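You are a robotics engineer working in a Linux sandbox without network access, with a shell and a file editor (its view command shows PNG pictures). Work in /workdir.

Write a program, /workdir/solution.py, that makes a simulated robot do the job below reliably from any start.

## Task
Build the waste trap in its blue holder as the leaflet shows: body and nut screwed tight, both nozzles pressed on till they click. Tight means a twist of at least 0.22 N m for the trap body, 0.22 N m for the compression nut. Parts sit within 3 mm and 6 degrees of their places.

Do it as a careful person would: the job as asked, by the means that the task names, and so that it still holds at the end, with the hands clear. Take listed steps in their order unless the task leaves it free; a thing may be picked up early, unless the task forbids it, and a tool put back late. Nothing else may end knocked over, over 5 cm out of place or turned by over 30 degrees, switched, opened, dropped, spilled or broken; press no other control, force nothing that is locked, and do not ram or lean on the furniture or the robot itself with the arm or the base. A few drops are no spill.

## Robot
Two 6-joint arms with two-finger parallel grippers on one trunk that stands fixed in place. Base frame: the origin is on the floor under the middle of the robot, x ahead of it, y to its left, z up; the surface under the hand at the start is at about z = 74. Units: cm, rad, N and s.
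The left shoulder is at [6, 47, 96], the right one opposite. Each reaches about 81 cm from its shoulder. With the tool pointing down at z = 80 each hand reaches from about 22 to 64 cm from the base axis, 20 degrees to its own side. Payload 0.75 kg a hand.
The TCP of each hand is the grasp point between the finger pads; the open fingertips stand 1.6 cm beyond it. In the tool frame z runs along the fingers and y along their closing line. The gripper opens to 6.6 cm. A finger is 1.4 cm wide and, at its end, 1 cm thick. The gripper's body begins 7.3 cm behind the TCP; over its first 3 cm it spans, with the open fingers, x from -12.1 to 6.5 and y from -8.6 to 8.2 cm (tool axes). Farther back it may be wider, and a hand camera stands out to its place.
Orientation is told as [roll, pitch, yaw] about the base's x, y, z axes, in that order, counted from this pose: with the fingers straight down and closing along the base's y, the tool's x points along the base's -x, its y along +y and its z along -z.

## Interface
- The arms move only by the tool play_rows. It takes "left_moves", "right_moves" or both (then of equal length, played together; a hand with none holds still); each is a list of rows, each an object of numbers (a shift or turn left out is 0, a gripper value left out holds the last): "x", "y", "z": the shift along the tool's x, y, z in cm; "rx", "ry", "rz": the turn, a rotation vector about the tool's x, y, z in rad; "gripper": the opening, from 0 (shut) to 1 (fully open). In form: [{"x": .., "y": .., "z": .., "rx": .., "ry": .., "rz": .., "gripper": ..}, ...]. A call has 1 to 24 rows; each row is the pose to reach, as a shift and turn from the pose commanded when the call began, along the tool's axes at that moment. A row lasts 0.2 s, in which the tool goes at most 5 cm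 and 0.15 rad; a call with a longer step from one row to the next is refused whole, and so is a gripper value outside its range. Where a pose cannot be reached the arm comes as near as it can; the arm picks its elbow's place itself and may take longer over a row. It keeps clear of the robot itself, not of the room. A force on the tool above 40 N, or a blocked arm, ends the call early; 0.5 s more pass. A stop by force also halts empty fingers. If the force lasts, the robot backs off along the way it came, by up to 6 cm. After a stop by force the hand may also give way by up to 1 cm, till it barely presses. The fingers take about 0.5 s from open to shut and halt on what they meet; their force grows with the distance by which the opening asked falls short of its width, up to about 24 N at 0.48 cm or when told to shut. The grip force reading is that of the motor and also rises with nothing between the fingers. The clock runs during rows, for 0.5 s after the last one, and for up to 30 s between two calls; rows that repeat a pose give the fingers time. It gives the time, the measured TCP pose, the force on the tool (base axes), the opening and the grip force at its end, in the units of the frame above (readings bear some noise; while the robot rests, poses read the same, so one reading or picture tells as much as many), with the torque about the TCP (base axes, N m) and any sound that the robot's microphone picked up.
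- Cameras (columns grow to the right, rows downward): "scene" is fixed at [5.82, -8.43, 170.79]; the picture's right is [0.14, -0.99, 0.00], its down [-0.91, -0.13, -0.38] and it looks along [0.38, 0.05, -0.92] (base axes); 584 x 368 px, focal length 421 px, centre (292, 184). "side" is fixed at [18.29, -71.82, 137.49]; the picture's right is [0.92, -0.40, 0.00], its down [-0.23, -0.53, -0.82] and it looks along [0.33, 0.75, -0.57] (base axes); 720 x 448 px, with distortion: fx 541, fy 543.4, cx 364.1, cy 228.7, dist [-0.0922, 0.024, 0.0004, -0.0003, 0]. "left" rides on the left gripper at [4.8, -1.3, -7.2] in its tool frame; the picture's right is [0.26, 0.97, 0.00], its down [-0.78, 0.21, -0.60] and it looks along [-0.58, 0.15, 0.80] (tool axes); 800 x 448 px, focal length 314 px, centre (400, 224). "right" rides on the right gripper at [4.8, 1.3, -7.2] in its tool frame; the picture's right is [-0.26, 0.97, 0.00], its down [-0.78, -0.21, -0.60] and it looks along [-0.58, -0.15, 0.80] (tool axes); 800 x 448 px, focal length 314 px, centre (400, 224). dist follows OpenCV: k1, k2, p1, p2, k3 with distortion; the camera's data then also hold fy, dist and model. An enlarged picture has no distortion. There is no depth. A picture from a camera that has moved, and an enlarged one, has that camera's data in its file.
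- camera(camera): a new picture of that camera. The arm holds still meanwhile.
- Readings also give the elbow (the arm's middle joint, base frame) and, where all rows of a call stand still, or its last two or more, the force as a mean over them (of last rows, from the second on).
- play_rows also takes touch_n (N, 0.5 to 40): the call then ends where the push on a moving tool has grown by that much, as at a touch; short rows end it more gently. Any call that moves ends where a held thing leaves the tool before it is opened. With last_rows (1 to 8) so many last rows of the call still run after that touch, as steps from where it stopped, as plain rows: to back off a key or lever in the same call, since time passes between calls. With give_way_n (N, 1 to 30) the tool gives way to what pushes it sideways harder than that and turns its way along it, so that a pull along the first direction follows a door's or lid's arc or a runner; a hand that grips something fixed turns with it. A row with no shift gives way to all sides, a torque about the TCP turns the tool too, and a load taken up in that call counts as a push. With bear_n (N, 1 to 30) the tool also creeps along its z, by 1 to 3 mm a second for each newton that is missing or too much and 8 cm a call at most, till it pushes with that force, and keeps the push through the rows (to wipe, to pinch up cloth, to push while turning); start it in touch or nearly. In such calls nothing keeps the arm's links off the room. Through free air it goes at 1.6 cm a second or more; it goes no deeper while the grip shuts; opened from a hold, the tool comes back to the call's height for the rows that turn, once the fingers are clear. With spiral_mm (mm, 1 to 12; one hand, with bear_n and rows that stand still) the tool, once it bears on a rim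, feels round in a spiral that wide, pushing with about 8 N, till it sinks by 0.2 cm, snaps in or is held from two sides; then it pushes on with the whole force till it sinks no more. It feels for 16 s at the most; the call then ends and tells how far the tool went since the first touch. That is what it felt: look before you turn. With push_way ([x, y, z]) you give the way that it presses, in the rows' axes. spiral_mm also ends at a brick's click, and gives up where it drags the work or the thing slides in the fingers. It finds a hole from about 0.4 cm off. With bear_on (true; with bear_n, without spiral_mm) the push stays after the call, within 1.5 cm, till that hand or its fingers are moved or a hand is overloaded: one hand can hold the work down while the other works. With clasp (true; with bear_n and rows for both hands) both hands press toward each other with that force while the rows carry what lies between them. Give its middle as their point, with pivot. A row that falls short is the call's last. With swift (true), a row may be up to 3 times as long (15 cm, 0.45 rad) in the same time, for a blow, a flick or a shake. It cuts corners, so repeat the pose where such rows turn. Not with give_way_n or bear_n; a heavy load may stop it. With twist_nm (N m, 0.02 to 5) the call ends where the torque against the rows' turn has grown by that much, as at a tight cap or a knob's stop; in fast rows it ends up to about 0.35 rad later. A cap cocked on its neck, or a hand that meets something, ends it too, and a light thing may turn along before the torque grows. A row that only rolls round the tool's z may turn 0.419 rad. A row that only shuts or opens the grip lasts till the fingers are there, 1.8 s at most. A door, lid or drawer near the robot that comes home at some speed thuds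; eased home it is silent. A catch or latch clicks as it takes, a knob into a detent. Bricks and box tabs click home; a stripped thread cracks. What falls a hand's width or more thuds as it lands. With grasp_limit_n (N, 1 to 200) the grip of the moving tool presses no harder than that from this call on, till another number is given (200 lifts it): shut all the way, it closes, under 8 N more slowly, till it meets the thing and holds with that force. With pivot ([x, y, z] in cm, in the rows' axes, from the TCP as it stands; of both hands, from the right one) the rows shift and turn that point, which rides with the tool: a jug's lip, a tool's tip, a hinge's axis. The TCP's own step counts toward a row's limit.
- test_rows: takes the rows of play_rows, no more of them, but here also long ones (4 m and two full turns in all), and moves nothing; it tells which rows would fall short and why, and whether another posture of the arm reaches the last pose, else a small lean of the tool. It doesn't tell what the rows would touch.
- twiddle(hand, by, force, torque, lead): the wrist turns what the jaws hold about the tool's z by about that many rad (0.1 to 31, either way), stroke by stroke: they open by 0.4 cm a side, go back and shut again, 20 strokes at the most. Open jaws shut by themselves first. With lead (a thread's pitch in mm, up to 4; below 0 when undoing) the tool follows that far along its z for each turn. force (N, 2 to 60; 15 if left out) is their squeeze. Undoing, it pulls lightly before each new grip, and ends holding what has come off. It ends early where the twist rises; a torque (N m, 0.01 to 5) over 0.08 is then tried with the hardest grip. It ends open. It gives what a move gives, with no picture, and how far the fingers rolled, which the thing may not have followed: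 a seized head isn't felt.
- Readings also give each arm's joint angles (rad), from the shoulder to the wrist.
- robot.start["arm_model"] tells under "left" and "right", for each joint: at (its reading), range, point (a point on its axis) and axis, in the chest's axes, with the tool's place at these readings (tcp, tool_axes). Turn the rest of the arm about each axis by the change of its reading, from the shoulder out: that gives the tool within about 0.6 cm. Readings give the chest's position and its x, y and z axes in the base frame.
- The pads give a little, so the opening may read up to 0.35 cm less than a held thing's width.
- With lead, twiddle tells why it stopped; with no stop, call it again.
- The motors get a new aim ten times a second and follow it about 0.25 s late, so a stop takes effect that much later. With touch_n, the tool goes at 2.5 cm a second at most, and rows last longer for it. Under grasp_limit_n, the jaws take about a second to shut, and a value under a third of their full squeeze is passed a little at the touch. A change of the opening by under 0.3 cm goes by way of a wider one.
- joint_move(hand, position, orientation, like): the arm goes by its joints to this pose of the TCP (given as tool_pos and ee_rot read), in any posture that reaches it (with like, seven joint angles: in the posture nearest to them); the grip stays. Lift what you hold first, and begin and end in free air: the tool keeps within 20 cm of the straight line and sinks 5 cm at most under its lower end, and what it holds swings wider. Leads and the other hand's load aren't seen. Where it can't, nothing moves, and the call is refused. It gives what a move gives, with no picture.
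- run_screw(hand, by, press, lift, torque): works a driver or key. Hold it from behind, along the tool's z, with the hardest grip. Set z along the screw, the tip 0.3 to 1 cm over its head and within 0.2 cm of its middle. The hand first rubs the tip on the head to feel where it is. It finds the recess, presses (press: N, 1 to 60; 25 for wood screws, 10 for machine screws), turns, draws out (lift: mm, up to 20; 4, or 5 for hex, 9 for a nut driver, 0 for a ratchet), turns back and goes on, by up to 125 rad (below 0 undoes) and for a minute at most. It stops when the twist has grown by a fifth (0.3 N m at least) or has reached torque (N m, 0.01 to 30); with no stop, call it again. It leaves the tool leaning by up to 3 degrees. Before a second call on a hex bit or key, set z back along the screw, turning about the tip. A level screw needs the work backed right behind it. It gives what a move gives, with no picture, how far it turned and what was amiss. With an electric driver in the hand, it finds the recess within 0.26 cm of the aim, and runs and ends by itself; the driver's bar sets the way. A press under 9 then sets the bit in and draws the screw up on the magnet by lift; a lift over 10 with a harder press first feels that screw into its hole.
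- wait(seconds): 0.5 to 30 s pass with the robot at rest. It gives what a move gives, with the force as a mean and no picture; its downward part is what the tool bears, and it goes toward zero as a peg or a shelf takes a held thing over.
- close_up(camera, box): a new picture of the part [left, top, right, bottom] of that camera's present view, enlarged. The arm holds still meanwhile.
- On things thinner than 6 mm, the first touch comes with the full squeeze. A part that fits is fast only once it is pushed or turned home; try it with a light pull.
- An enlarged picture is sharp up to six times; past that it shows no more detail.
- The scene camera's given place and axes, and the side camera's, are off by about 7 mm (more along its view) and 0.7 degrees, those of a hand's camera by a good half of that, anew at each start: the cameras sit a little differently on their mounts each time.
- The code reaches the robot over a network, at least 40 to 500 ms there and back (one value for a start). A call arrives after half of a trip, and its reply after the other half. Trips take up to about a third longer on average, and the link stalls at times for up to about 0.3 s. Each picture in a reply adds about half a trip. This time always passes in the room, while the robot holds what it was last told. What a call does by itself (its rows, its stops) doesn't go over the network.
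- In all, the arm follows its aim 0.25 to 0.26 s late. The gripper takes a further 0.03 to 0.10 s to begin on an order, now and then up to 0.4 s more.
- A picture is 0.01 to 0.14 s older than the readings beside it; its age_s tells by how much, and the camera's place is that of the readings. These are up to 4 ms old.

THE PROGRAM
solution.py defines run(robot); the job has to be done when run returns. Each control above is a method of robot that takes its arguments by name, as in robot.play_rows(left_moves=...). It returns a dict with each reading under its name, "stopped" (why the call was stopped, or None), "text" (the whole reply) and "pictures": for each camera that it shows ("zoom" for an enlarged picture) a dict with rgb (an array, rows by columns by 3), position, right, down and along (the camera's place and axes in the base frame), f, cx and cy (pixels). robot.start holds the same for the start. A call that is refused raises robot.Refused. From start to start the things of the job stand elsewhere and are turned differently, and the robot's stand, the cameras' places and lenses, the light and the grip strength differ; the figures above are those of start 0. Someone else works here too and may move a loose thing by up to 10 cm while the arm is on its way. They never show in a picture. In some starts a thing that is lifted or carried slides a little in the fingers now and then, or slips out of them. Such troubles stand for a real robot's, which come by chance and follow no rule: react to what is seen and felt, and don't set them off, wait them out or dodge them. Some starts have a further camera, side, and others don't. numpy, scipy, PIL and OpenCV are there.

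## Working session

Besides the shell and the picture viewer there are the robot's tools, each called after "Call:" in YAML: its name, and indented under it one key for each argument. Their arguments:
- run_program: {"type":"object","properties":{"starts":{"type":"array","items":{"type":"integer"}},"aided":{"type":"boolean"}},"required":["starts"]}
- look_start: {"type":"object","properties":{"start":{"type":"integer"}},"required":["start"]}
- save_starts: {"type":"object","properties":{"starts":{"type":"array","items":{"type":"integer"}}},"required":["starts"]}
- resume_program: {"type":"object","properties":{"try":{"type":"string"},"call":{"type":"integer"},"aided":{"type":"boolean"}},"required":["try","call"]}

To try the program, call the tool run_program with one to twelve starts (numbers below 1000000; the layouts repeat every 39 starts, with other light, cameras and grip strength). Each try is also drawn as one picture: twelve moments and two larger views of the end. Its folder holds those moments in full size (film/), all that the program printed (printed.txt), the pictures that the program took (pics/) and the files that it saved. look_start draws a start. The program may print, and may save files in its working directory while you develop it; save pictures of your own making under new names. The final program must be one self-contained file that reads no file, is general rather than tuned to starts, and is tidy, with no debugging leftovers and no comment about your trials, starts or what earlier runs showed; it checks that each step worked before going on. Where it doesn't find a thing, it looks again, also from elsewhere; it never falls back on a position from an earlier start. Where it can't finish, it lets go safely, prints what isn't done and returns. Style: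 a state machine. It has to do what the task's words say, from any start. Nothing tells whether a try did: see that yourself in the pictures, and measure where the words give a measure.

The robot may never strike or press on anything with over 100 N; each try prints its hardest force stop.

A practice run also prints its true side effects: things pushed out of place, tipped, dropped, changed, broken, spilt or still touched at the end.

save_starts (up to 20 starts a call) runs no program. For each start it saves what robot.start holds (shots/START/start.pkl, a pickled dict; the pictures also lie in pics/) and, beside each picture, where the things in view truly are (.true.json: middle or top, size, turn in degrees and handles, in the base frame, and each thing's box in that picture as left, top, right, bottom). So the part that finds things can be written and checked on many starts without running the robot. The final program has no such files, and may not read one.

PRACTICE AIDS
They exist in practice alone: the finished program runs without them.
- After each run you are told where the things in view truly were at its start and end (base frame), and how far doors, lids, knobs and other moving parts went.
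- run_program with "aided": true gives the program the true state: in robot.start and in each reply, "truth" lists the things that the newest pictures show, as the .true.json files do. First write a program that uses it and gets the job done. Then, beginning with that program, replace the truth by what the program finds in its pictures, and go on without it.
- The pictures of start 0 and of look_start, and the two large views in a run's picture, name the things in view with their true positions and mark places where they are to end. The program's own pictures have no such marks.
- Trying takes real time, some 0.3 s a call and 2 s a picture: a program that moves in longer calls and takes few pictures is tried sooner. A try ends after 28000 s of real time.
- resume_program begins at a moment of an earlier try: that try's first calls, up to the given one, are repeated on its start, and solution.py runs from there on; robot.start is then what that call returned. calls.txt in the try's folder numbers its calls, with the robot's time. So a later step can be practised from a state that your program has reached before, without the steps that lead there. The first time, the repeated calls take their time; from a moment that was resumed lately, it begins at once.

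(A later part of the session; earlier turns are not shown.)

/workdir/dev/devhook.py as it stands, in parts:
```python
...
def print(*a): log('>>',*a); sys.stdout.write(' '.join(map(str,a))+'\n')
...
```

```bash
cd /workdir; cat dev/p7_arm.py dev/p8_room.py
```

```text
# ---------------------------------------------------------------- one arm with its hand and camera

OPEN = 6.6
# Half the dead band that friction gives each joint: the command must lead the joint by this much.
DEAD_BAND = np.array([0.002, 0.0135, 0.007, 0.003, 0.003, 0.002])
# How far the readings may be off: the six joints, the shoulder's place, and the hand on the wrist.
FAULT_SPREAD = np.array([0.008, 0.012, 0.012, 0.035, 0.035, 0.06, 0.4, 0.4, 0.4, 0.1, 0.1, 0.25, 0.005, 0.005, 0.02])
LOCAL_SPREAD = np.array([0.08, 0.08, 0.08, 0.004, 0.004, 0.004])


class Arm:
    """Moves one hand by true poses. Its pictures teach it how these differ from its readings."""

    def __init__(self, robot, side):
        self.robot, self.side = robot, side
        self.held, self.held_width, self.clicked, self.shunned = None, 0.0, False, []
        self.linkage = Linkage(robot.start["arm_model"][side], np.array(robot.start["chest position"]))
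        self.faults, self.fault_spread, self.local_fault = np.zeros(15), np.diag(FAULT_SPREAD ** 2), np.zeros(6)
        self.tool, self.lead, self.trim, self.gains = Frame(np.eye(4)), np.zeros(6), np.zeros(6), np.ones(3)
        self.fingers = [Frame(np.eye(4), self.tool, solid) for solid in FINGERS.values()]
        self.q = np.delete(robot.start[side + "_joint angles"], 2)
        self.fitted_at = self.q
        self.read(robot.start)
        self.mount = inverse(self.linkage.tool(self.q)) @ camera_pose(robot.start["pictures"][side])
        self.camera = Frame(self.mount, self.tool)
        self.home = self.joints(pose((24, np.sign(self.linkage.shoulder[1]) * 45, 106), DOWN))

    def model(self, q, faults):
        return shifted(self.linkage.tool(q + faults[:6]), faults[6:9]) @ untwist(faults[9:])

    def true(self, q):
        """The pose that the tool truly has when the joints read q."""
        return self.model(q, self.faults) @ untwist(self.local_fault)

    def joints(self, T):
        """The joint readings that put the tool truly at T, or None beyond reach."""
        T = T @ inverse(untwist(self.faults[9:]) @ untwist(self.local_fault))
        q = self.linkage.solve(shifted(T, -self.faults[6:9]))
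        return None if q is None else q - self.faults[:6]

    def note(self, reading):
        q = self.linkage.solve(reading)
        if q is not None:
            self.local_fault *= np.exp(-np.abs(q - self.q).max() / 0.4)
            self.q = q
        self.tool.local = self.true(self.q)

    def read(self, reply):
        value = {key[len(self.side) + 1:]: item for key, item in reply.items() if key.startswith(self.side + "_")}
        self.note(pose(value["tool_pos"], Rotation.from_euler("xyz", value["ee_rot"]).as_matrix() @ DOWN))
        self.opening, self.moment, self.reply = value["opening"], np.array(value["moment"]), reply
        for sign, finger in zip(FINGERS, self.fingers):
            finger.local = pose((0, sign * self.opening / 2, 0))

    def view(self):
        """A new picture from the hand's camera."""
        picture, before = self.robot.camera(camera=self.side)["pictures"][self.side], self.q
        self.note(camera_pose(picture) @ inverse(self.mount))
        self.lead = self.lead - (self.q - before)
        return View(picture, self.camera, self.gains)

    def find_fingers(self, view):
        """Learns from the open fingers in a view how the camera truly sits on the hand."""
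        self.camera.believe([0.3, 0.3, 0.4, 0.004, 0.004, 0.004])
        align(view, self.fingers, self.fingers, self.camera)
        fit([view], self.fingers, self.fingers, (8, 4, 2), [self.camera])
        self.camera.believe(None)

    def fault_slopes(self):
        here = inverse(self.model(self.q, self.faults))
        return np.column_stack([twist(here @ self.model(self.q, self.faults + step)) / 1e-4
                                for step in 1e-4 * np.eye(15)])

    def doubt(self):
        """Lets a fit move the tool as far as its true pose is still unknown."""
        slopes = self.fault_slopes()
        self.tool.local = self.model(self.q, self.faults)
        self.tool.believe(slopes @ self.fault_spread @ slopes.T + np.diag(LOCAL_SPREAD ** 2))
        self.tool.local = self.true(self.q)

    def learn(self):
        """Takes the fitted pose of the tool into the estimate of the readings' faults."""
        gain = self.fault_spread @ self.fault_slopes().T @ np.linalg.inv(self.tool.spread)
        self.faults = self.faults + gain @ self.tool.drift()
        self.fault_spread = self.fault_spread + 0.7 * gain @ (self.tool.fitted_spread - self.tool.spread) @ gain.T
        self.local_fault, self.fitted_at = twist(inverse(self.model(self.q, self.faults)) @ self.tool.T), self.q

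    def play(self, path, opening=None, touching=False, **options):
        """Follows joint readings row by row, with the command ahead of each joint by its dead band.

        In free air the command then falls back, so that the joints rest. In touch it stays as a push."""
        last, lead, wanted, commands = self.q, self.lead, np.clip(self.lead, -DEAD_BAND, DEAD_BAND), []
        for q in path:
            moving = np.abs(q - last) > 0.0015
            wanted, last = np.where(moving, np.sign(q - last) * DEAD_BAND, wanted), np.where(moving, q, last)
            lead = wanted if len(path) < 4 else lead + np.clip(wanted - lead, -0.008, 0.008)
            commands.append(q + lead)
        if path and not touching:
            commands += [commands[-1], commands[-1], path[-1]]
        before, through = self.q, self.command(commands, opening, **options)
        if not touching:
            self.lead = np.where(np.abs(self.q - before) > 0.002, 0.6, 0.0) * self.lead
            if not through:
                raise Trouble(f"the {self.side} hand was stopped on its way")
        return through

    def command(self, commands, opening=None, **options):
        """Sends joint commands as they are, and tells whether they all ran."""
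        for first in range(0, len(commands), 24):
            origin, part = inverse(self.linkage.tool(self.q + self.lead)), commands[first:first + 24]
            grip = {} if opening is None else {"gripper": min(opening / OPEN, 1.0)}
            rows = [dict(zip(("x", "y", "z", "rx", "ry", "rz"), twist(origin @ self.linkage.tool(q)).tolist()), **grip)
                    for q in part]
            self.send("play_rows", **{self.side + "_moves": rows}, **options)
            if self.reply["stopped"]:
                return False
            self.lead = part[-1] - self.q
        return True

    def send(self, control, **arguments):
        self.read(getattr(self.robot, control)(**arguments))
        self.lead = np.zeros(6)
        self.clicked = self.clicked or any(sound in self.reply["text"] for sound in ("click", "snap"))
        if self.held and self.opening < 0.5 * self.held_width:
            raise Trouble(f"the {self.held.name} has left the fingers")

    @property
    def torque(self):
        """The torque of the last joint."""
        return abs(self.moment @ self.linkage.tool(self.q)[:3, 2])

    def stay(self, opening=None, rows=1, **options):
        """Holds the command as it is, and moves only the fingers."""
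        aim, row = self.q + self.lead, {"x": 0.0} if opening is None else {"gripper": min(opening / OPEN, 1.0)}
        self.send("play_rows", **{self.side + "_moves": [row] * rows}, **options)
        self.lead = aim - self.q

    def line(self, T, pace):
        """Joint readings along the straight way to a true pose, as far as the arm reaches."""
        start, turn = self.tool.T, rot_log(self.tool.T[:3, :3].T @ T[:3, :3])
        shift, path = T[:3, 3] - start[:3, 3], []
        count = int(max(np.linalg.norm(shift) / pace, np.linalg.norm(turn) / min(0.06 * pace, 0.1))) + 1
        for share in np.arange(1, count + 1) / count:
            q = self.joints(pose(start[:3, 3] + share * shift, start[:3, :3] @ rot_exp(share * turn)))
            if q is None or not self.linkage.allows(q) or np.abs(q - (path[-1] if path else self.q)).max() > 1:
                break
            path.append(q)
        return path

    def move(self, T, pace=1.5, **options):
        return self.play(self.line(T, pace), **options)

    def sweep(self, *stops):
        """Goes through joint readings by the direct way of the joints, starting and ending gently."""
        fine = np.vstack([self.q] + [np.linspace(a, b, int(np.abs(b - a).max() / 0.04) + 2)[1:]
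                                     for a, b in zip((self.q, *stops), stops)])
        poses = [self.linkage.tool(q) for q in fine]
        steps = np.array([twist(inverse(a) @ b) for a, b in zip(poses, poses[1:])])
        rows = np.maximum(np.linalg.norm(steps[:, :3], axis=1) / 3.8, np.linalg.norm(steps[:, 3:], axis=1) / 0.115)
        gone = np.cumsum(rows) - rows / 2
        times = np.r_[0, np.cumsum(rows / np.minimum(0.25 + 0.3 * np.minimum(gone, rows.sum() - gone), 1))]
        ticks = np.linspace(0, times[-1], int(times[-1]) + 2)[1:]
        return self.play(list(np.column_stack([np.interp(ticks, times, angles) for angles in fine.T])))

    def miss(self, T, point):
        """How far a point of the tool is from where the pose T would put it."""
        return carry(self.tool.T, point) - carry(T, point)

    def settle(self, T, point, across, height, tries):
        """Corrects small errors of a point of the tool, at last by the light wrist joints alone.

        A hand that is too low presses on nothing, so it gets twice the tries."""
        for attempt in range(2 * tries):
            miss, turn = self.miss(T, point), rot_log(self.tool.T[:3, :3] @ T[:3, :3].T)
            if attempt >= tries and miss[2] > -height:
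                break
            if abs(miss[2]) > height or np.linalg.norm(miss[:2]) > 0.3 or np.linalg.norm(turn) > 0.025:
                self.move(T)
            elif np.linalg.norm(miss[:2]) > across:
                self.play([self.q + self.wrist_turn(-miss[:2], point)])
            else:
                break

    def stroke(self, T, wobble=0):
        """Pushes the held part toward the tool pose T. The wrist alone keeps its foot in line, and wobbles it."""
        foot, wrist = self.held.local[:3, 3], pose(-WRIST * UP)
        if (q := self.joints(T)) is None or np.abs(q - self.q).max() > 0.5:
            raise Trouble("the seat is out of reach")
        axis, path = unit(foot + WRIST * UP), [(self.q + q + self.trim) / 2, q + self.trim]
        turn = min(0.08 * wobble, 0.22, 0.04 / (np.linalg.norm(T[:2, :3] @ axis) + 0.01))
        for phase in np.arange(1, 12 if wobble else 0) * np.pi / 6:
            turned = T @ wrist @ pose(R=rot_exp(turn * np.sin(phase) * axis)) @ inverse(wrist)
            aside = 0.22 * (wobble - 1) * np.array([np.cos(phase), np.sin(phase)])
            path.append(q + self.trim + wrap(self.joints(turned) - q).clip(-0.5, 0.5) + self.wrist_turn(aside, foot))
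        self.play(path + [q + self.trim], touching=True)
        self.trim = np.clip(self.trim + self.wrist_turn(-0.8 * self.miss(T, foot)[:2], foot), -0.04, 0.04)

    def wrist_turn(self, shift, point):
        """The turn of the wrist that shifts a point of the tool sideways by that much."""
        turns = np.eye(6)[3:5]
        slopes = np.column_stack([self.miss(self.true(self.q - 0.001 * turn), point)[:2] / 0.001 for turn in turns])
        return np.linalg.solve(slopes.T @ slopes + 4 * np.eye(2), slopes.T @ shift) @ turns


# ---------------------------------------------------------------- what is known of the room

PARTS = ("pipe", "body", "bottom", "nut", "nozzle", "nozzle", "catcher", "seal", "cone", "washer", "valve", "valve")
# Stretches of the table, counted from the holder, on which things are looked for.
STRETCH = {"board": ((11, -6), (23, 6)), "leaflet": ((24, -20), (40, 20))}
BENCH = ((-14, -40), (29, 40))
FOUND = 0.3


class Room:
    """The things on the bench, as the scene camera and the hands' cameras have shown them."""

    def __init__(self, robot, arms):
        self.robot, self.arms, self.things, self.holder, self.tumbled = robot, arms, [], None, set()
        self.scene, self.gains = Frame(camera_pose(robot.start["pictures"]["scene"])), np.ones(3)

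    def named(self, name):
        return [thing for thing in self.things if thing.name == name]

    def without(self, *left_out):
        return [thing for thing in self.things if thing not in left_out]

    def loose(self, name=None):
        """The things, of that name or of any, that are neither fixed nor built in."""
        return [thing for thing in self.things
                if name in (None, thing.name) and not thing.built and thing.name not in ("holder", "mat")]

    def spare(self):
        """The parts that aren't built in yet."""
        return [thing for thing in self.loose() if thing.name in PARTS]

    def obstacles(self, *left_out):
        """What a hand must keep clear of, with the work of others beside the mat and the arms' own plinth."""
        around = [Thing("neighbours", self.holder.T), Thing("plinth", np.eye(4))]
        return self.without(*left_out, *self.named("mat")) + around

    def in_sight(self):
        """Everything that a picture may show."""
        return self.things + [finger for arm in self.arms for finger in arm.fingers]

    def stretch(self, name):
        return self.holder.T[:2, 3] + np.array(STRETCH.get(name, BENCH))

    def overview(self):
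        """A sharp view of the bench from the scene camera. The first one begins with finding the holder."""
        whole = self.robot.camera(camera="scene")["pictures"]["scene"]
        if self.holder is None:
            self.gains = mat_gains(whole, self.scene, spread_points((33, -14), (55, 18), 0.7))
            merit, holder = find(View(whole, self.scene, self.gains), "holder", (20, -30), (65, 30), [])
            if merit < FOUND:
                raise Trouble("the holder doesn't show")
            self.holder, self.things = holder, [holder, Thing("mat", np.eye(4), holder)]
        view = View(whole, self.scene)
        pixels = view.project(spread_points(*self.stretch("bench"), 2.0))
        pixels, size = pixels[view.holds(pixels, 0)], view.size / 3
        low, span = pixels.min(axis=0), np.ptp(pixels, axis=0)
        corners = itertools.product(*(np.linspace(a, a + max(b - c, 0), int(b / c) + 1)
                                      for a, b, c in zip(low, span, size)))
        boxes = [np.r_[corner, corner + size].tolist() for corner in np.minimum(list(corners), view.size - size)
                 if ((pixels > corner) & (pixels < corner + size)).all(axis=1).sum() > 8]
        tiles = [self.robot.close_up(camera="scene", box=box)["pictures"]["zoom"] for box in boxes]
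        view = View(mosaic(whole, tiles), self.scene, self.gains)
        view.expose(self.things)
        return view

    def search(self, view, name, stretch=None):
        """Adds the thing of that name to the room if the view shows it."""
        stretch = self.stretch(name) if stretch is None else stretch
        merit, thing = find(view, name, *stretch, self.things, name in self.tumbled)
        if merit < 0.45 and name in ("pipe", "body", "bottom"):
            again = find(view, name, *stretch, self.without(*self.named("leaflet")), name in self.tumbled, 14)
            merit, thing = max((merit, thing), again, key=lambda result: result[0])
        if merit < (FOUND if name in PARTS else 0.15):
            return None
        self.things.append(thing)
        return thing

    def missing(self):
        wanted = ("board", "leaflet") + PARTS
        return [name for i, name in enumerate(wanted) if len(self.named(name)) <= wanted[:i].count(name)]

    def register(self, arm, view, shown):
        """Searches for the hand's pose in a view, again and again till the things bear one out. Gives its merit."""
        room, best = self.in_sight(), (-1.0, None)
        for seed in range(6):
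            arm.doubt()
            spread = arm.tool.spread
            arm.tool.spread = spread * (1 + seed) ** 1.5
            align(view, shown, room, arm.tool, seed)
            fit([view], shown, room, frames=[arm.tool])
            merit = np.mean(sorted(agreement(view, thing, room) for thing in shown)[-4:])
            best = max(best, (merit, arm.tool.T), key=lambda result: result[0])
            if merit > 0.3:
                break
        arm.tool.local, arm.tool.spread = best[1], spread
        return best[0]

    def calibrate(self, overview):
        """Ties the scene camera, both hands and all things together. The hands must face the bench."""
        shown = self.without(*self.named("mat"))
        for thing in shown:
            thing.doubt(3.0, *((0.01, 0.001) if thing.name in FURNITURE else (0.05, 0.02)), 0.1)
        self.scene.believe([0.7] * 3 + [0.012] * 3)
        fit([overview], shown, self.things, (5, 3))
        views = [overview]
        for arm in self.arms:
            picture = self.robot.camera(camera=arm.side)["pictures"][arm.side]
            mat = carry(self.holder.T, spread_points((-11, -23), (20, 23), 0.8) - TABLE * UP)
            arm.gains = mat_gains(picture, arm.camera, mat, shown + arm.fingers)
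            views.append(View(picture, arm.camera, arm.gains))
            arm.find_fingers(views[-1])
            if self.register(arm, views[-1], shown) < 0.25:
                raise Trouble(f"the {arm.side} hand's picture doesn't match the bench")
            views[-1].expose(self.in_sight())
        fit(views, shown, self.in_sight(), (6, 4, 3))
        for arm in self.arms:
            arm.learn()
        self.scene.believe(None)
        self.holder.believe(None)
        return views

    def revise(self, view):
        """Looks in a view for the loose things that it doesn't bear out, and for those that are missing."""
        for thing in self.loose():
            if not thing.parent and agreement(view, thing, self.in_sight()) < 0.15:
                self.things.remove(thing)
                if not self.search(view, thing.name):
                    self.things.append(thing)
        for name in self.missing():
            self.search(view, name)

    def look(self, arm, *loosened):
        """Takes a picture from a hand, and fits that hand and the things in view to it.

        The loosened things keep the doubt that they were given; the others hardly move."""
        view = arm.view()
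        view.expose(self.in_sight())
        eye = view.camera.T
        shown = [thing for thing in self.without(*self.named("mat"))
                 if 0 < (thing.middle - eye[:3, 3]) @ eye[:3, 2] < 45]
        for thing in self.without(*loosened):
            thing.trust()
        arm.doubt()
        if np.abs(arm.q - arm.fitted_at).max() > 0.25:
            align(view, [thing for thing in shown if thing is not arm.held], self.in_sight(), arm.tool)
        fit([view], shown, self.in_sight())
        arm.learn()
        return view

    def pin(self, view, thing):
        """Tries four times the doubt on a thing just fitted to a view, and gives the better agreement."""
        room = self.in_sight()
        near = agreement(view, thing, room), 0.05, thing.local
        thing.spread = 16 * thing.spread
        starts, results = guesses(view, [thing], room, thing), [near]
        align(view, [thing], room, thing)
        for thing.local in [thing.local] + starts:
            fit([view], [thing], room, (6, 4, 3), [thing])
            surprise = thing.drift() @ np.linalg.solve(thing.spread, thing.drift())
            results.append((agreement(view, thing, room), -0.003 * surprise, thing.local))
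        merit, _, thing.local = max(results, key=lambda result: result[0] + result[1])
        return merit
```

```bash
cd /workdir; cat dev/p4_shapes.py dev/p5_find.py; cat dev/br.sh dev/lg.sh dev/pv.py dev/mk.sh
```

```text
# ---------------------------------------------------------------- the things of the job, z = 0 at the foot

def turned(paint, *profile, at=None):
    return Lathe(profile, paint, at)


def holder_shape():
    wall = [(3.92, 1.2), (3.92, 2.82), (2.8, 2.82), (2.61, 2.65), (2.61, 1.2)]
    sides = [Block([(*hexagon(r)[j], z) for r, z in wall for j in (k - 1, k)], SLATE) for k in range(6)]
    screws = [turned(STEEL, (0, 1.1), (0.3, 1.1), (0.3, 1.42), (0, 1.42), at=pose((x, y, 0)))
              for x in (-4, 4) for y in (-5, 5)]
    return Solid(box(-4.98, 4.98, -5.97, 5.97, 0, 1.2, SLATE), *sides, *screws)


def leaflet_shape():
    """A sheet that leans back from its foot; only its lower edges stand out against the table."""
    sheet = [[(0.525 * z + back, y, z) for back in (0, 0.3) for z in heights for y in (-21, 21)]
             for heights in ((0.1, 10), (10, 26.3))]
    return Solid(Block(sheet[0], WHITE, [(0, 1), (0, 2), (1, 3)]), Block(sheet[1], WHITE, []))


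def body_shape():
    shell = turned(WHITE, (2.9, 0), (2.9, 5.77), (2.2, 5.77), (2.2, 7.8), (1.89, 7.8), (1.64, 7.35),
                   (1.64, 5.5), (2.5, 5.5), (2.5, 0))
    outlet = turned(WHITE, (0, 2.51), (1.6, 2.51), (1.6, 4.52), (1.95, 4.52), (1.95, 6), (1.33, 6), (1.33, 3),
                    (0, 3), at=pose((0, 0, 3.48), rot_y(np.pi / 2)))
    return Solid(shell, outlet)


def pipe_shape():
    tube = turned(WHITE, (1.28, 0), (1.6, 0), (1.6, 10.03), (2.1, 10.03), (2.1, 11.5), (1.28, 11.5))
    sockets = [turned(WHITE, (0, 6.4), (1.255, 6.4), (1.255, 9.5), (0.86, 9.5), (0.86, 8), (0, 8),
                      at=pose((side * 4.8, 0, 0))) for side in (-1, 1)]
    arms = [turned(WHITE, (0, 1.36), (0.91, 1.36), (0.91, 3.9), (0, 3.9),
                   at=pose((0, 0, 7), rot_y(side * np.pi / 2))) for side in (-1, 1)]
    return Solid(tube, *sockets, *arms)


def finger_shape(side):
    """One finger in the tool frame, with y counted from its pad."""
    mirror = [1, side, 1]
    blade = [(0.87, -0.04, 1.6), (0.87, 0.16, 1.6), (-0.11, -0.04, 1.6), (-0.11, 0.16, 1.6),
             (1.78, 0.4, -3), (1.78, 2.18, -3), (-2.11, 0.51, -4), (-2.11, 2.2, -4)]
    root = [(1.8, 0.5, -3), (1.8, 2.3, -3), (-2.3, 0.6, -4), (-2.3, 2.3, -4),
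            (-3.4, 0.8, -7.3), (-3.4, 2.4, -7.3), (2.2, 0.7, -7.3), (2.2, 2.4, -7.3)]
    knuckle = [(2 + 1.25 * np.cos(t), y, 1.25 * np.sin(t) - 5.6) for t in np.arange(10) * np.pi / 5
               for y in (0.55, 2.35)]
    return Solid(Block(np.multiply(blade, mirror), BLACK, [(1, 5), (0, 2), (2, 6)]),
                 Block(np.multiply(root, mirror), BLACK, []), Block(np.multiply(knuckle, mirror), BLACK, []))


FINGERS = {side: finger_shape(side) for side in (1, -1)}

SHAPES = {
    "holder": holder_shape(),
    "mat": Solid(box(-12, 22, -25, 25, -1, -0.5, MAT, [])),
    "neighbours": Solid(*(box(-14, 28, side * near, side * 70, 0, high, NOTHING)
                          for side in (1, -1) for near, high in ((32.5, 2), (37, 8)))),
    "plinth": Solid(box(-20, 19.4, -70, 70, 78, 83.9, NOTHING)),
    "board": Solid(box(-3.6, 3.6, -19, 19, 0, 0.78, SAGE), box(-3.4, 3.4, 14.15, 15.9, 0.78, 1.58, SAGE),
                   turned(SAGE, (0, 0.78), (1.21, 0.78), (1.21, 2.85), (0, 2.85), at=pose((0, -12.5, 0)))),
    "leaflet": leaflet_shape(),
    "bottom": Solid(turned(WHITE, (0, 2.02), (2.82, 2.02), (2.82, 4.06), (2.44, 4.06), (2.44, 5.6), (2.11, 5.6),
                           (2.11, 2.48), (0, 2.48)), prism(hexagon(2.44), 0, 2.02, WHITE)),
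    "catcher": Solid(turned(BLUE, (0, 0), (1.85, 0), (1.97, 0.15), (1.97, 2.28), (1.73, 2.28), (1.73, 0.2),
                            (0.355, 0.2), (0.355, 3.78), (0.65, 3.78), (0.65, 5), (0, 5))),
    "seal": Solid(turned(BLACK, (2.57, 0), (2.825, 0), (2.88, 0.055), (2.88, 0.445), (2.825, 0.5), (2.57, 0.5),
                         (2.515, 0.445), (2.515, 0.055))),
    "body": body_shape(),
    "cone": Solid(turned(RED, (1.65, 0), (1.72, 0), (1.87, 0.45), (2.145, 0.45), (2.145, 0.9), (1.68, 0.9))),
    "nut": Solid(turned(GREY, (2.3, 0), (2.64, 0), (2.64, 2.2), (1.78, 2.2), (1.64, 2.05), (1.64, 1.9),
                        (2.3, 1.9))),
    "pipe": pipe_shape(),
    "valve": Solid(turned(YELLOW, (0, 0), (0.69, 0), (0.8, 0.12), (0.8, 1.47), (0.6, 1.47), (0.6, 2.68),
                          (0.48, 2.8), (0, 2.8))),
    "nozzle": Solid(turned(GREY, (1.3, 0), (1.62, 0), (1.62, 1.3), (1.02, 1.3), (1.05, 3.8), (0.9, 4.4),
                           (0.68, 4.4), (0.68, 1), (1.3, 1))),
    "washer": Solid(turned(GREEN, (0.95, 0), (1.2, 0), (1.2, 0.73), (1.99, 0.73), (1.99, 1.2), (0.95, 1.2))),
}


# ---------------------------------------------------------------- finding things in pictures

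# The turn after which a thing looks the same again; round things have none.
PERIOD = {"holder": np.pi, "board": 2 * np.pi, "leaflet": 2 * np.pi, "bottom": np.pi / 3, "body": 2 * np.pi,
          "pipe": np.pi}
FURNITURE = ("holder", "board", "leaflet")
RINGS = ("seal", "cone", "washer")
FALLEN = 0.64


class Thing(Frame):
    """One thing of the job: loose on the table, riding in a hand, or built in."""

    def __init__(self, name, local, parent=None):
        super().__init__(local, parent, SHAPES[name])
        self.name, self.paint, self.built, self.sure = name, self.solid.pieces[0].paint, False, False

    @property
    def middle(self):
        return carry(self.T, self.solid.middle)

    def loosen(self, frame, deviations):
        """Sets how far a fit may shift and turn the thing, along and about the axes of that frame."""
        carried = adjoint(inverse(self.T) @ frame) * deviations
        carried[5] *= 1.0 if self.name in PERIOD else 0.02
        self.believe(carried @ carried.T)

    def doubt(self, across, height, tilt, turn):
        """Loosens the thing about the point on which it rests."""
        T = self.T
        if lean(T) > 0.1:
            height, tilt = max(height, min(across / 3, 0.3)), max(tilt, turn)
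        foot = np.r_[carry(T, self.solid.middle * UP)[:2], carry(T, self.solid.corners)[:, 2].min()]
        self.loosen(pose(foot), [across, across, height, tilt, tilt, turn])

    def trust(self):
        """Leaves a fit little freedom with a loose thing, less with a built one, and none with the rest."""
        if self.built:
            self.doubt(0.03, 0.01, 0.003, 0.01)
        elif self.name == "holder" or self.parent:
            self.believe(None)
        else:
            self.doubt(0.1, 0.01, 0.002, 0.01)


def attitudes(name, tumbled=False):
    """The orientations in which a thing may rest, each with a handicap for being unusual.

    One that has tumbled may lean on something, and is about as likely in one attitude as in another."""
    if name in FURNITURE:
        turns = np.arange(-0.24, 0.25, 0.06)
        return [(rot_z(a + b), 0.03 * b) for a in turns for b in ((0, np.pi) if name == "board" else (0,))]
    upright = [rot_z(a) for a in np.arange(0, PERIOD.get(name, 0.1), np.pi / 12)]
    tilts = [] if name in RINGS else [0.9, np.pi / 2] if name == "pipe" else [np.pi / 2]
    tilts += [0.5, 1.05, 2.1, 2.6] * tumbled
    rolls = {"body": (0, np.pi), "bottom": (0, np.pi / 6)}.get(name, (0,))
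    fallen = [rot_z(a) @ rot_x(tilt) @ rot_z(roll) for tilt in tilts for roll in rolls
              for a in np.arange(20) * np.pi / 10]
    inverted = [R @ rot_x(np.pi) for R in upright if name in ("bottom", "body", "cone", "nut", "washer")]
    handicaps = (0.0, 0.03, 0.02) if tumbled else (0.0, 0.08, 0.15)
    return [(R, handicap) for group, handicap in zip((upright, fallen, inverted), handicaps) for R in group]


def support_height(points, room):
    """The height of the table, or of the board or holder on it, under each point."""
    heights = np.full(len(points), TABLE)
    for thing in room:
        if thing.name in ("holder", "board"):
            local = carry(inverse(thing.T), points)
            for piece in (piece for piece in thing.solid.pieces if isinstance(piece, Block)):
                low, high = piece.corners.min(axis=0), piece.corners.max(axis=0)
                over = ((local[:, :2] > low[:2]) & (local[:, :2] < high[:2])).all(axis=1)
                heights[over] = np.maximum(heights[over], TABLE + high[2])
    return heights


def dropped(name, T, room=()):
    """The pose T moved up or down till the thing rests on what is under it."""
    points = carry(T, SHAPES[name].corners)
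    return shifted(T, UP * (support_height(points, room) - points[:, 2]).max())


def cover(view, things):
    """The pixels that the things hide."""
    hidden = np.zeros(view.size[::-1], np.uint8)
    for thing in things:
        for piece in thing.solid.pieces:
            pixels = view.project(carry(thing.T, piece.corners)).clip(-1e4, 1e4)
            cv2.fillConvexPoly(hidden, cv2.convexHull(pixels.round().astype(np.int32)), 1)
    return hidden


def spots(view, image, solid, low, high):
    """Places over a stretch of the table where the image shows a blot of the solid's size, best first."""
    blur = 0.35 * np.prod(np.ptp(solid.corners, axis=0)[:2]) ** 0.5
    step, margin = blur / 5, 3 * blur
    x, y = np.meshgrid(*(np.arange(a - margin, b + margin, step) for a, b in zip(low, high)))
    grid = np.stack([x, y, np.full(x.shape, TABLE + solid.middle[2])], axis=-1)
    pixels = view.project(grid)
    seen = lookup(image, pixels)[..., 0] * view.holds(pixels, 0)
    blot = cv2.GaussianBlur(seen, (0, 0), 5) - 0.7 * cv2.GaussianBlur(seen, (0, 0), 12)
    peak = (blot == ndimage.maximum_filter(blot, 11)) & (blot > 0.02)
    peak &= ((grid[..., :2] > low) & (grid[..., :2] < high)).all(axis=-1)
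    return grid[peak][np.argsort(-blot[peak])]


def grain(image, floor):
    """The direction of an image's edges as a doubled angle, of full length where they are clear."""
    dx, dy = (cv2.Sobel(np.float32(image), -1, *way, scale=0.25).reshape(*image.shape[:2], -1)
              for way in ((1, 0), (0, 1)))
    power = (dx * dx + dy * dy).sum(axis=2) + floor ** 2
    return (dx * dx - dy * dy).sum(axis=2) / power, 2 * (dx * dy).sum(axis=2) / power


def matches(view, image, name, spot, tumbled):
    """Scores the thing's silhouette in each attitude near a spot: (score, handicap, pose), best first."""
    solid, eye = SHAPES[name], view.camera.T[:3, 3]
    step = np.clip(solid.radius / 20, 0.1, 0.5)
    half, slack = int(solid.radius / step) + 4, int(0.7 * solid.radius / step) + 2
    grid = np.mgrid[-half - slack:half + slack + 1, -half - slack:half + slack + 1].transpose(1, 2, 0)
    grid = spot + step * grid @ swing(UP, spot - eye).T[:2]
    pixels = view.project(grid)
    seen, edges = lookup(image, pixels)[..., 0] * view.holds(pixels, 0), grain(lookup(view.rgb, pixels), 25)
    rays, found = unit(grid[slack:-slack, slack:-slack] - eye).reshape(-1, 3), []
    for R, handicap in attitudes(name, tumbled):
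        T = pose(spot - R @ solid.middle, R)
        inside = np.uint8(cast([(solid, T)], eye, rays)[3] == 0).reshape(2 * half + 1, -1)
        around, rim = cv2.dilate(inside, np.ones((7, 7), np.uint8)) - inside, grain(inside, 0.3)
        kernels = [inside / inside.sum() - around / around.sum(), *(rim / np.hypot(*rim).sum())]
        score = sum(cv2.matchTemplate(layer, np.float32(kernel), cv2.TM_CCORR)
                    for layer, kernel in zip([seen, *edges], kernels)) / 2
        row, column = np.unravel_index(score.argmax(), score.shape)
        ray = grid[row + half, column + half] - eye
        place = eye + ray * (carry(dropped(name, T), solid.middle)[2] - eye[2]) / ray[2]
        found.append((score.max() - handicap, handicap, pose(place - R @ solid.middle, R)))
    return sorted(found, key=lambda match: -match[0])


def agreement(view, thing, room):
    """From 0 to 1: how much of the thing's outline the view bears out."""
    if not len(outline := Outline(view, thing, room, 4.0)):
        return 0.0
    outline.search(3)
    return outline.misfit(2.5)[1].sum() / (len(outline) + 3)


def hexagon_turn(view, bottom, room):
    """By how much the trap bottom must be turned for the edges of its shaded hexagon to lie on those seen."""
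    start, turns, scores = bottom.local, np.radians(np.arange(-30, 30, 2)), []
    for turn in turns:
        bottom.local = start @ pose(R=rot_z(turn))
        outline = Outline(view, bottom, room, 2.0)
        low = np.flatnonzero(outline.points[:, 2] < 1.9)
        if len(low) < 10:
            break
        line = outline.pixels[low, None] + np.arange(-2, 2.1, 0.5)[:, None] * outline.across[low, None]
        light = lookup(view.shade, line)[..., 0]
        scores.append(np.sqrt(np.abs(light[:, 4:] - light[:, :-4]).max(axis=1)).mean())
    bottom.local = start
    return turns[np.argmax(scores)] if len(scores) == len(turns) else 0.0


def seat(view, name, T, room):
    """A thing fitted to the view from a rough pose, resting on what lies under it."""
    ray = carry(T, SHAPES[name].middle) - view.camera.T[:3, 3]
    if name not in FURNITURE:
        T = shifted(T, ray * (dropped(name, T, room)[2, 3] - T[2, 3]) / ray[2])
    thing = Thing(name, T)
    thing.doubt(2.0, *((0.01, 0.001) if name in FURNITURE else (0.2, 0.02)), 0.15)
    widest = max(0.12 * thing.solid.radius * view.f / np.linalg.norm(ray), 5)
    fit([view], [thing], room + [thing], np.geomspace(widest, 2, 3 if widest < 8 else 5), [thing])
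    return thing


def find(view, name, low, high, room, tumbled=False, places=6):
    """The likeliest thing of that name over a stretch of the table, and its merit from 0 to 1."""
    solid, best = SHAPES[name], (0.0, None)
    paint = solid.pieces[0].paint
    image = view.map(paint) * (1 - cover(view, [thing for thing in room if thing.paint == paint]))
    middle = np.array([*np.add(low, high) / 2, TABLE + solid.middle[2]])
    for spot in [middle] if name in ("board", "leaflet") else spots(view, image, solid, low, high)[:places]:
        tried = []
        for score, handicap, T in matches(view, image, name, spot, tumbled):
            if len(tried) == (10 if tumbled else 3) or score < max(best[0] - 0.2, 0.1):
                break
            if not any(T[:3, 2] @ R[:, 2] > 0.8 and (name != "board" or T[:3, 0] @ R[:, 0] > 0) for R in tried):
                tried.append(T[:3, :3])
                thing = seat(view, name, T, room)
                merit = (score + agreement(view, thing, room + [thing]) - handicap) / 2
                best = max(best, (merit, thing), key=lambda result: result[0])
        if best[0] > 0.62:
            break
    return best


def mosaic(whole, tiles):
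    """A picture enlarged, with sharp tiles laid into it at its own brightness."""
    zoom = round(tiles[0]["f"] / whole["f"])
    rgb = cv2.resize(np.float32(whole["rgb"]), None, fx=zoom, fy=zoom, interpolation=cv2.INTER_LINEAR)
    joined = dict(whole, rgb=rgb, **{key: zoom * whole[key] for key in ("f", "cx", "cy")})
    for tile in tiles:
        k = joined["f"] / tile["f"]
        onto = np.array([[k, 0, joined["cx"] - 0.5 - k * (tile["cx"] - 0.5)],
                         [0, k, joined["cy"] - 0.5 - k * (tile["cy"] - 0.5)]])
        laid = cv2.warpAffine(np.float32(tile["rgb"]), onto, rgb.shape[1::-1], borderValue=(-1e6,) * 3)
        there = laid[..., 0] >= 0
        rgb[there] = laid[there] * np.median((rgb[there] + 1) / (laid[there] + 1))
    return joined


def mat_gains(picture, camera, points, hiders=()):
    """The gains that give the brown mat its usual colour in a picture, from points that mostly lie on it."""
    view = View(picture, camera)
    pixels = view.project(points)
    hidden = cv2.dilate(cover(view, hiders), np.ones((15, 15), np.uint8))
    colours = lookup(view.rgb, pixels[view.holds(pixels) & (lookup(hidden, pixels)[:, 0] == 0)])
    shade = shades(colours) / [0.15, 0.015, 0.01]
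    alike = (((shade[:, None] - shade) ** 2).sum(axis=2) < 1) & (colours.mean(axis=1) > 55)
    return MAT_COLOUR / colours[alike[alike.sum(axis=1).argmax()]].mean(axis=0)


def spread_points(low, high, gap):
    return np.array([(x, y, TABLE) for x in np.arange(low[0], high[0], gap)
                     for y in np.arange(low[1], high[1], gap)])


#!/bin/bash
# brief: only notable lines with the preceding state line
for s in "${@:2}"; do echo "== $s"; awk '/^[a-z_]+ \[[0-9]+\]/{st=$1 $2 $4; next} /^>>|^  \? |seated False|detour True|^  search|Traceback|Error|^   ! .*stopped in.*(force|left the|block)/{l=st" "$0; gsub(/ +/," ",l); k=$0; if(k!=last) print substr(l,1,170); last=k}' /workdir/runs/$1_start$s/log.txt; done
#!/bin/bash
# lg.sh RUN START FROM TO [all]
f=/workdir/runs/$1_start$2/log.txt
awk -v a=$3 -v b=$4 '/^[a-z_]+ \[[0-9]+\]/{n=substr($2,2)+0} n>=a&&n<=b' $f | { if [ -z "$5" ]; then grep -v '^  \. '; else grep -v '^  \. truth'; fi; } | cut -c1-${W:-190}
import cv2,numpy as np,sys,glob
run,st=sys.argv[1:3]; a=[]
for n in sys.argv[3:]:
    f=glob.glob(f'/workdir/runs/{run}_start{st}/pics/{int(n):03d}_*.png')[0]; i=cv2.resize(cv2.imread(f),(640,358),interpolation=cv2.INTER_AREA)
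    cv2.putText(i,f.split('/')[-1],(5,20),0,.6,(0,255,255),2); a.append(i)
a+=[0*a[0]]*(-len(a)%3)
cv2.imwrite('/tmp/m.png',np.vstack([np.hstack(a[i:i+3]) for i in range(0,len(a),3)]))
#!/bin/bash
# mk.sh final | mk.sh [checkpoint]
cd /workdir/dev; cat p[0-9a-z]_*.py > lib.py
if [ "$1" = final ]; then cp lib.py ../solution.py; else cat lib.py devhook.py > ../solution.py; [ -n "$1" ] && echo "RESUME='$1'" >> ../solution.py; fi
python3 -c "import ast;ast.parse(open('/workdir/solution.py').read())"
```

```bash
cd /workdir; ls runs/040_start326/; ls runs/040_start326/pics | tail -60 | head -20; cat runs/040_start326/printed.txt; python3 - <<'E'
import cv2
i=cv2.imread('/workdir/runs/040_start326/pics/219_right.png'); print(i.shape)
cv2.imwrite('/tmp/m.png',cv2.resize(i,None,fx=1.5,fy=1.5))
E
sed -n 210,226p runs/040_start326/calls.txt | cut -c1-260
```

```text
calls.txt
film
film.png
pics
printed.txt
solution.py
273_zoom.json
273_zoom.png
274_zoom.json
274_zoom.png
279_scene.json
279_scene.png
280_zoom.json
280_zoom.png
281_zoom.json
281_zoom.png
282_zoom.json
282_zoom.png
283_zoom.json
283_zoom.png
284_zoom.json
284_zoom.png
285_zoom.json
285_zoom.png
290_scene.json
290_scene.png
Setback: there is no way to grip the cone
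Setback: there is no way to grip the cone
Setback: there is no way to grip the cone
Setback: there is no way to grip the cone
Setback: there is no way to grip the cone
Setback: there is no way to grip the cone
Setback: there is no way to grip the cone
Setback: there is no way to grip the cone
Setback: there is no way to grip the cone
Setback: there is no way to grip the cone
Not done: cone, nut, pipe, valve, valve, nozzle, nozzle, washer
(448, 800, 3)
210 453.8 s play_rows
211 453.9 s camera
212 454.2 s close_up
213 454.4 s close_up
214 454.7 s close_up
215 454.9 s close_up
216 455.1 s close_up
217 455.4 s close_up
218 459.2 s play_rows
219 461.4 s play_rows
220 462.3 s play_rows
221 464.5 s play_rows
222 464.7 s camera
223 464.9 s close_up
224 465.2 s close_up
225 465.4 s close_up
226 465.6 s close_up
```

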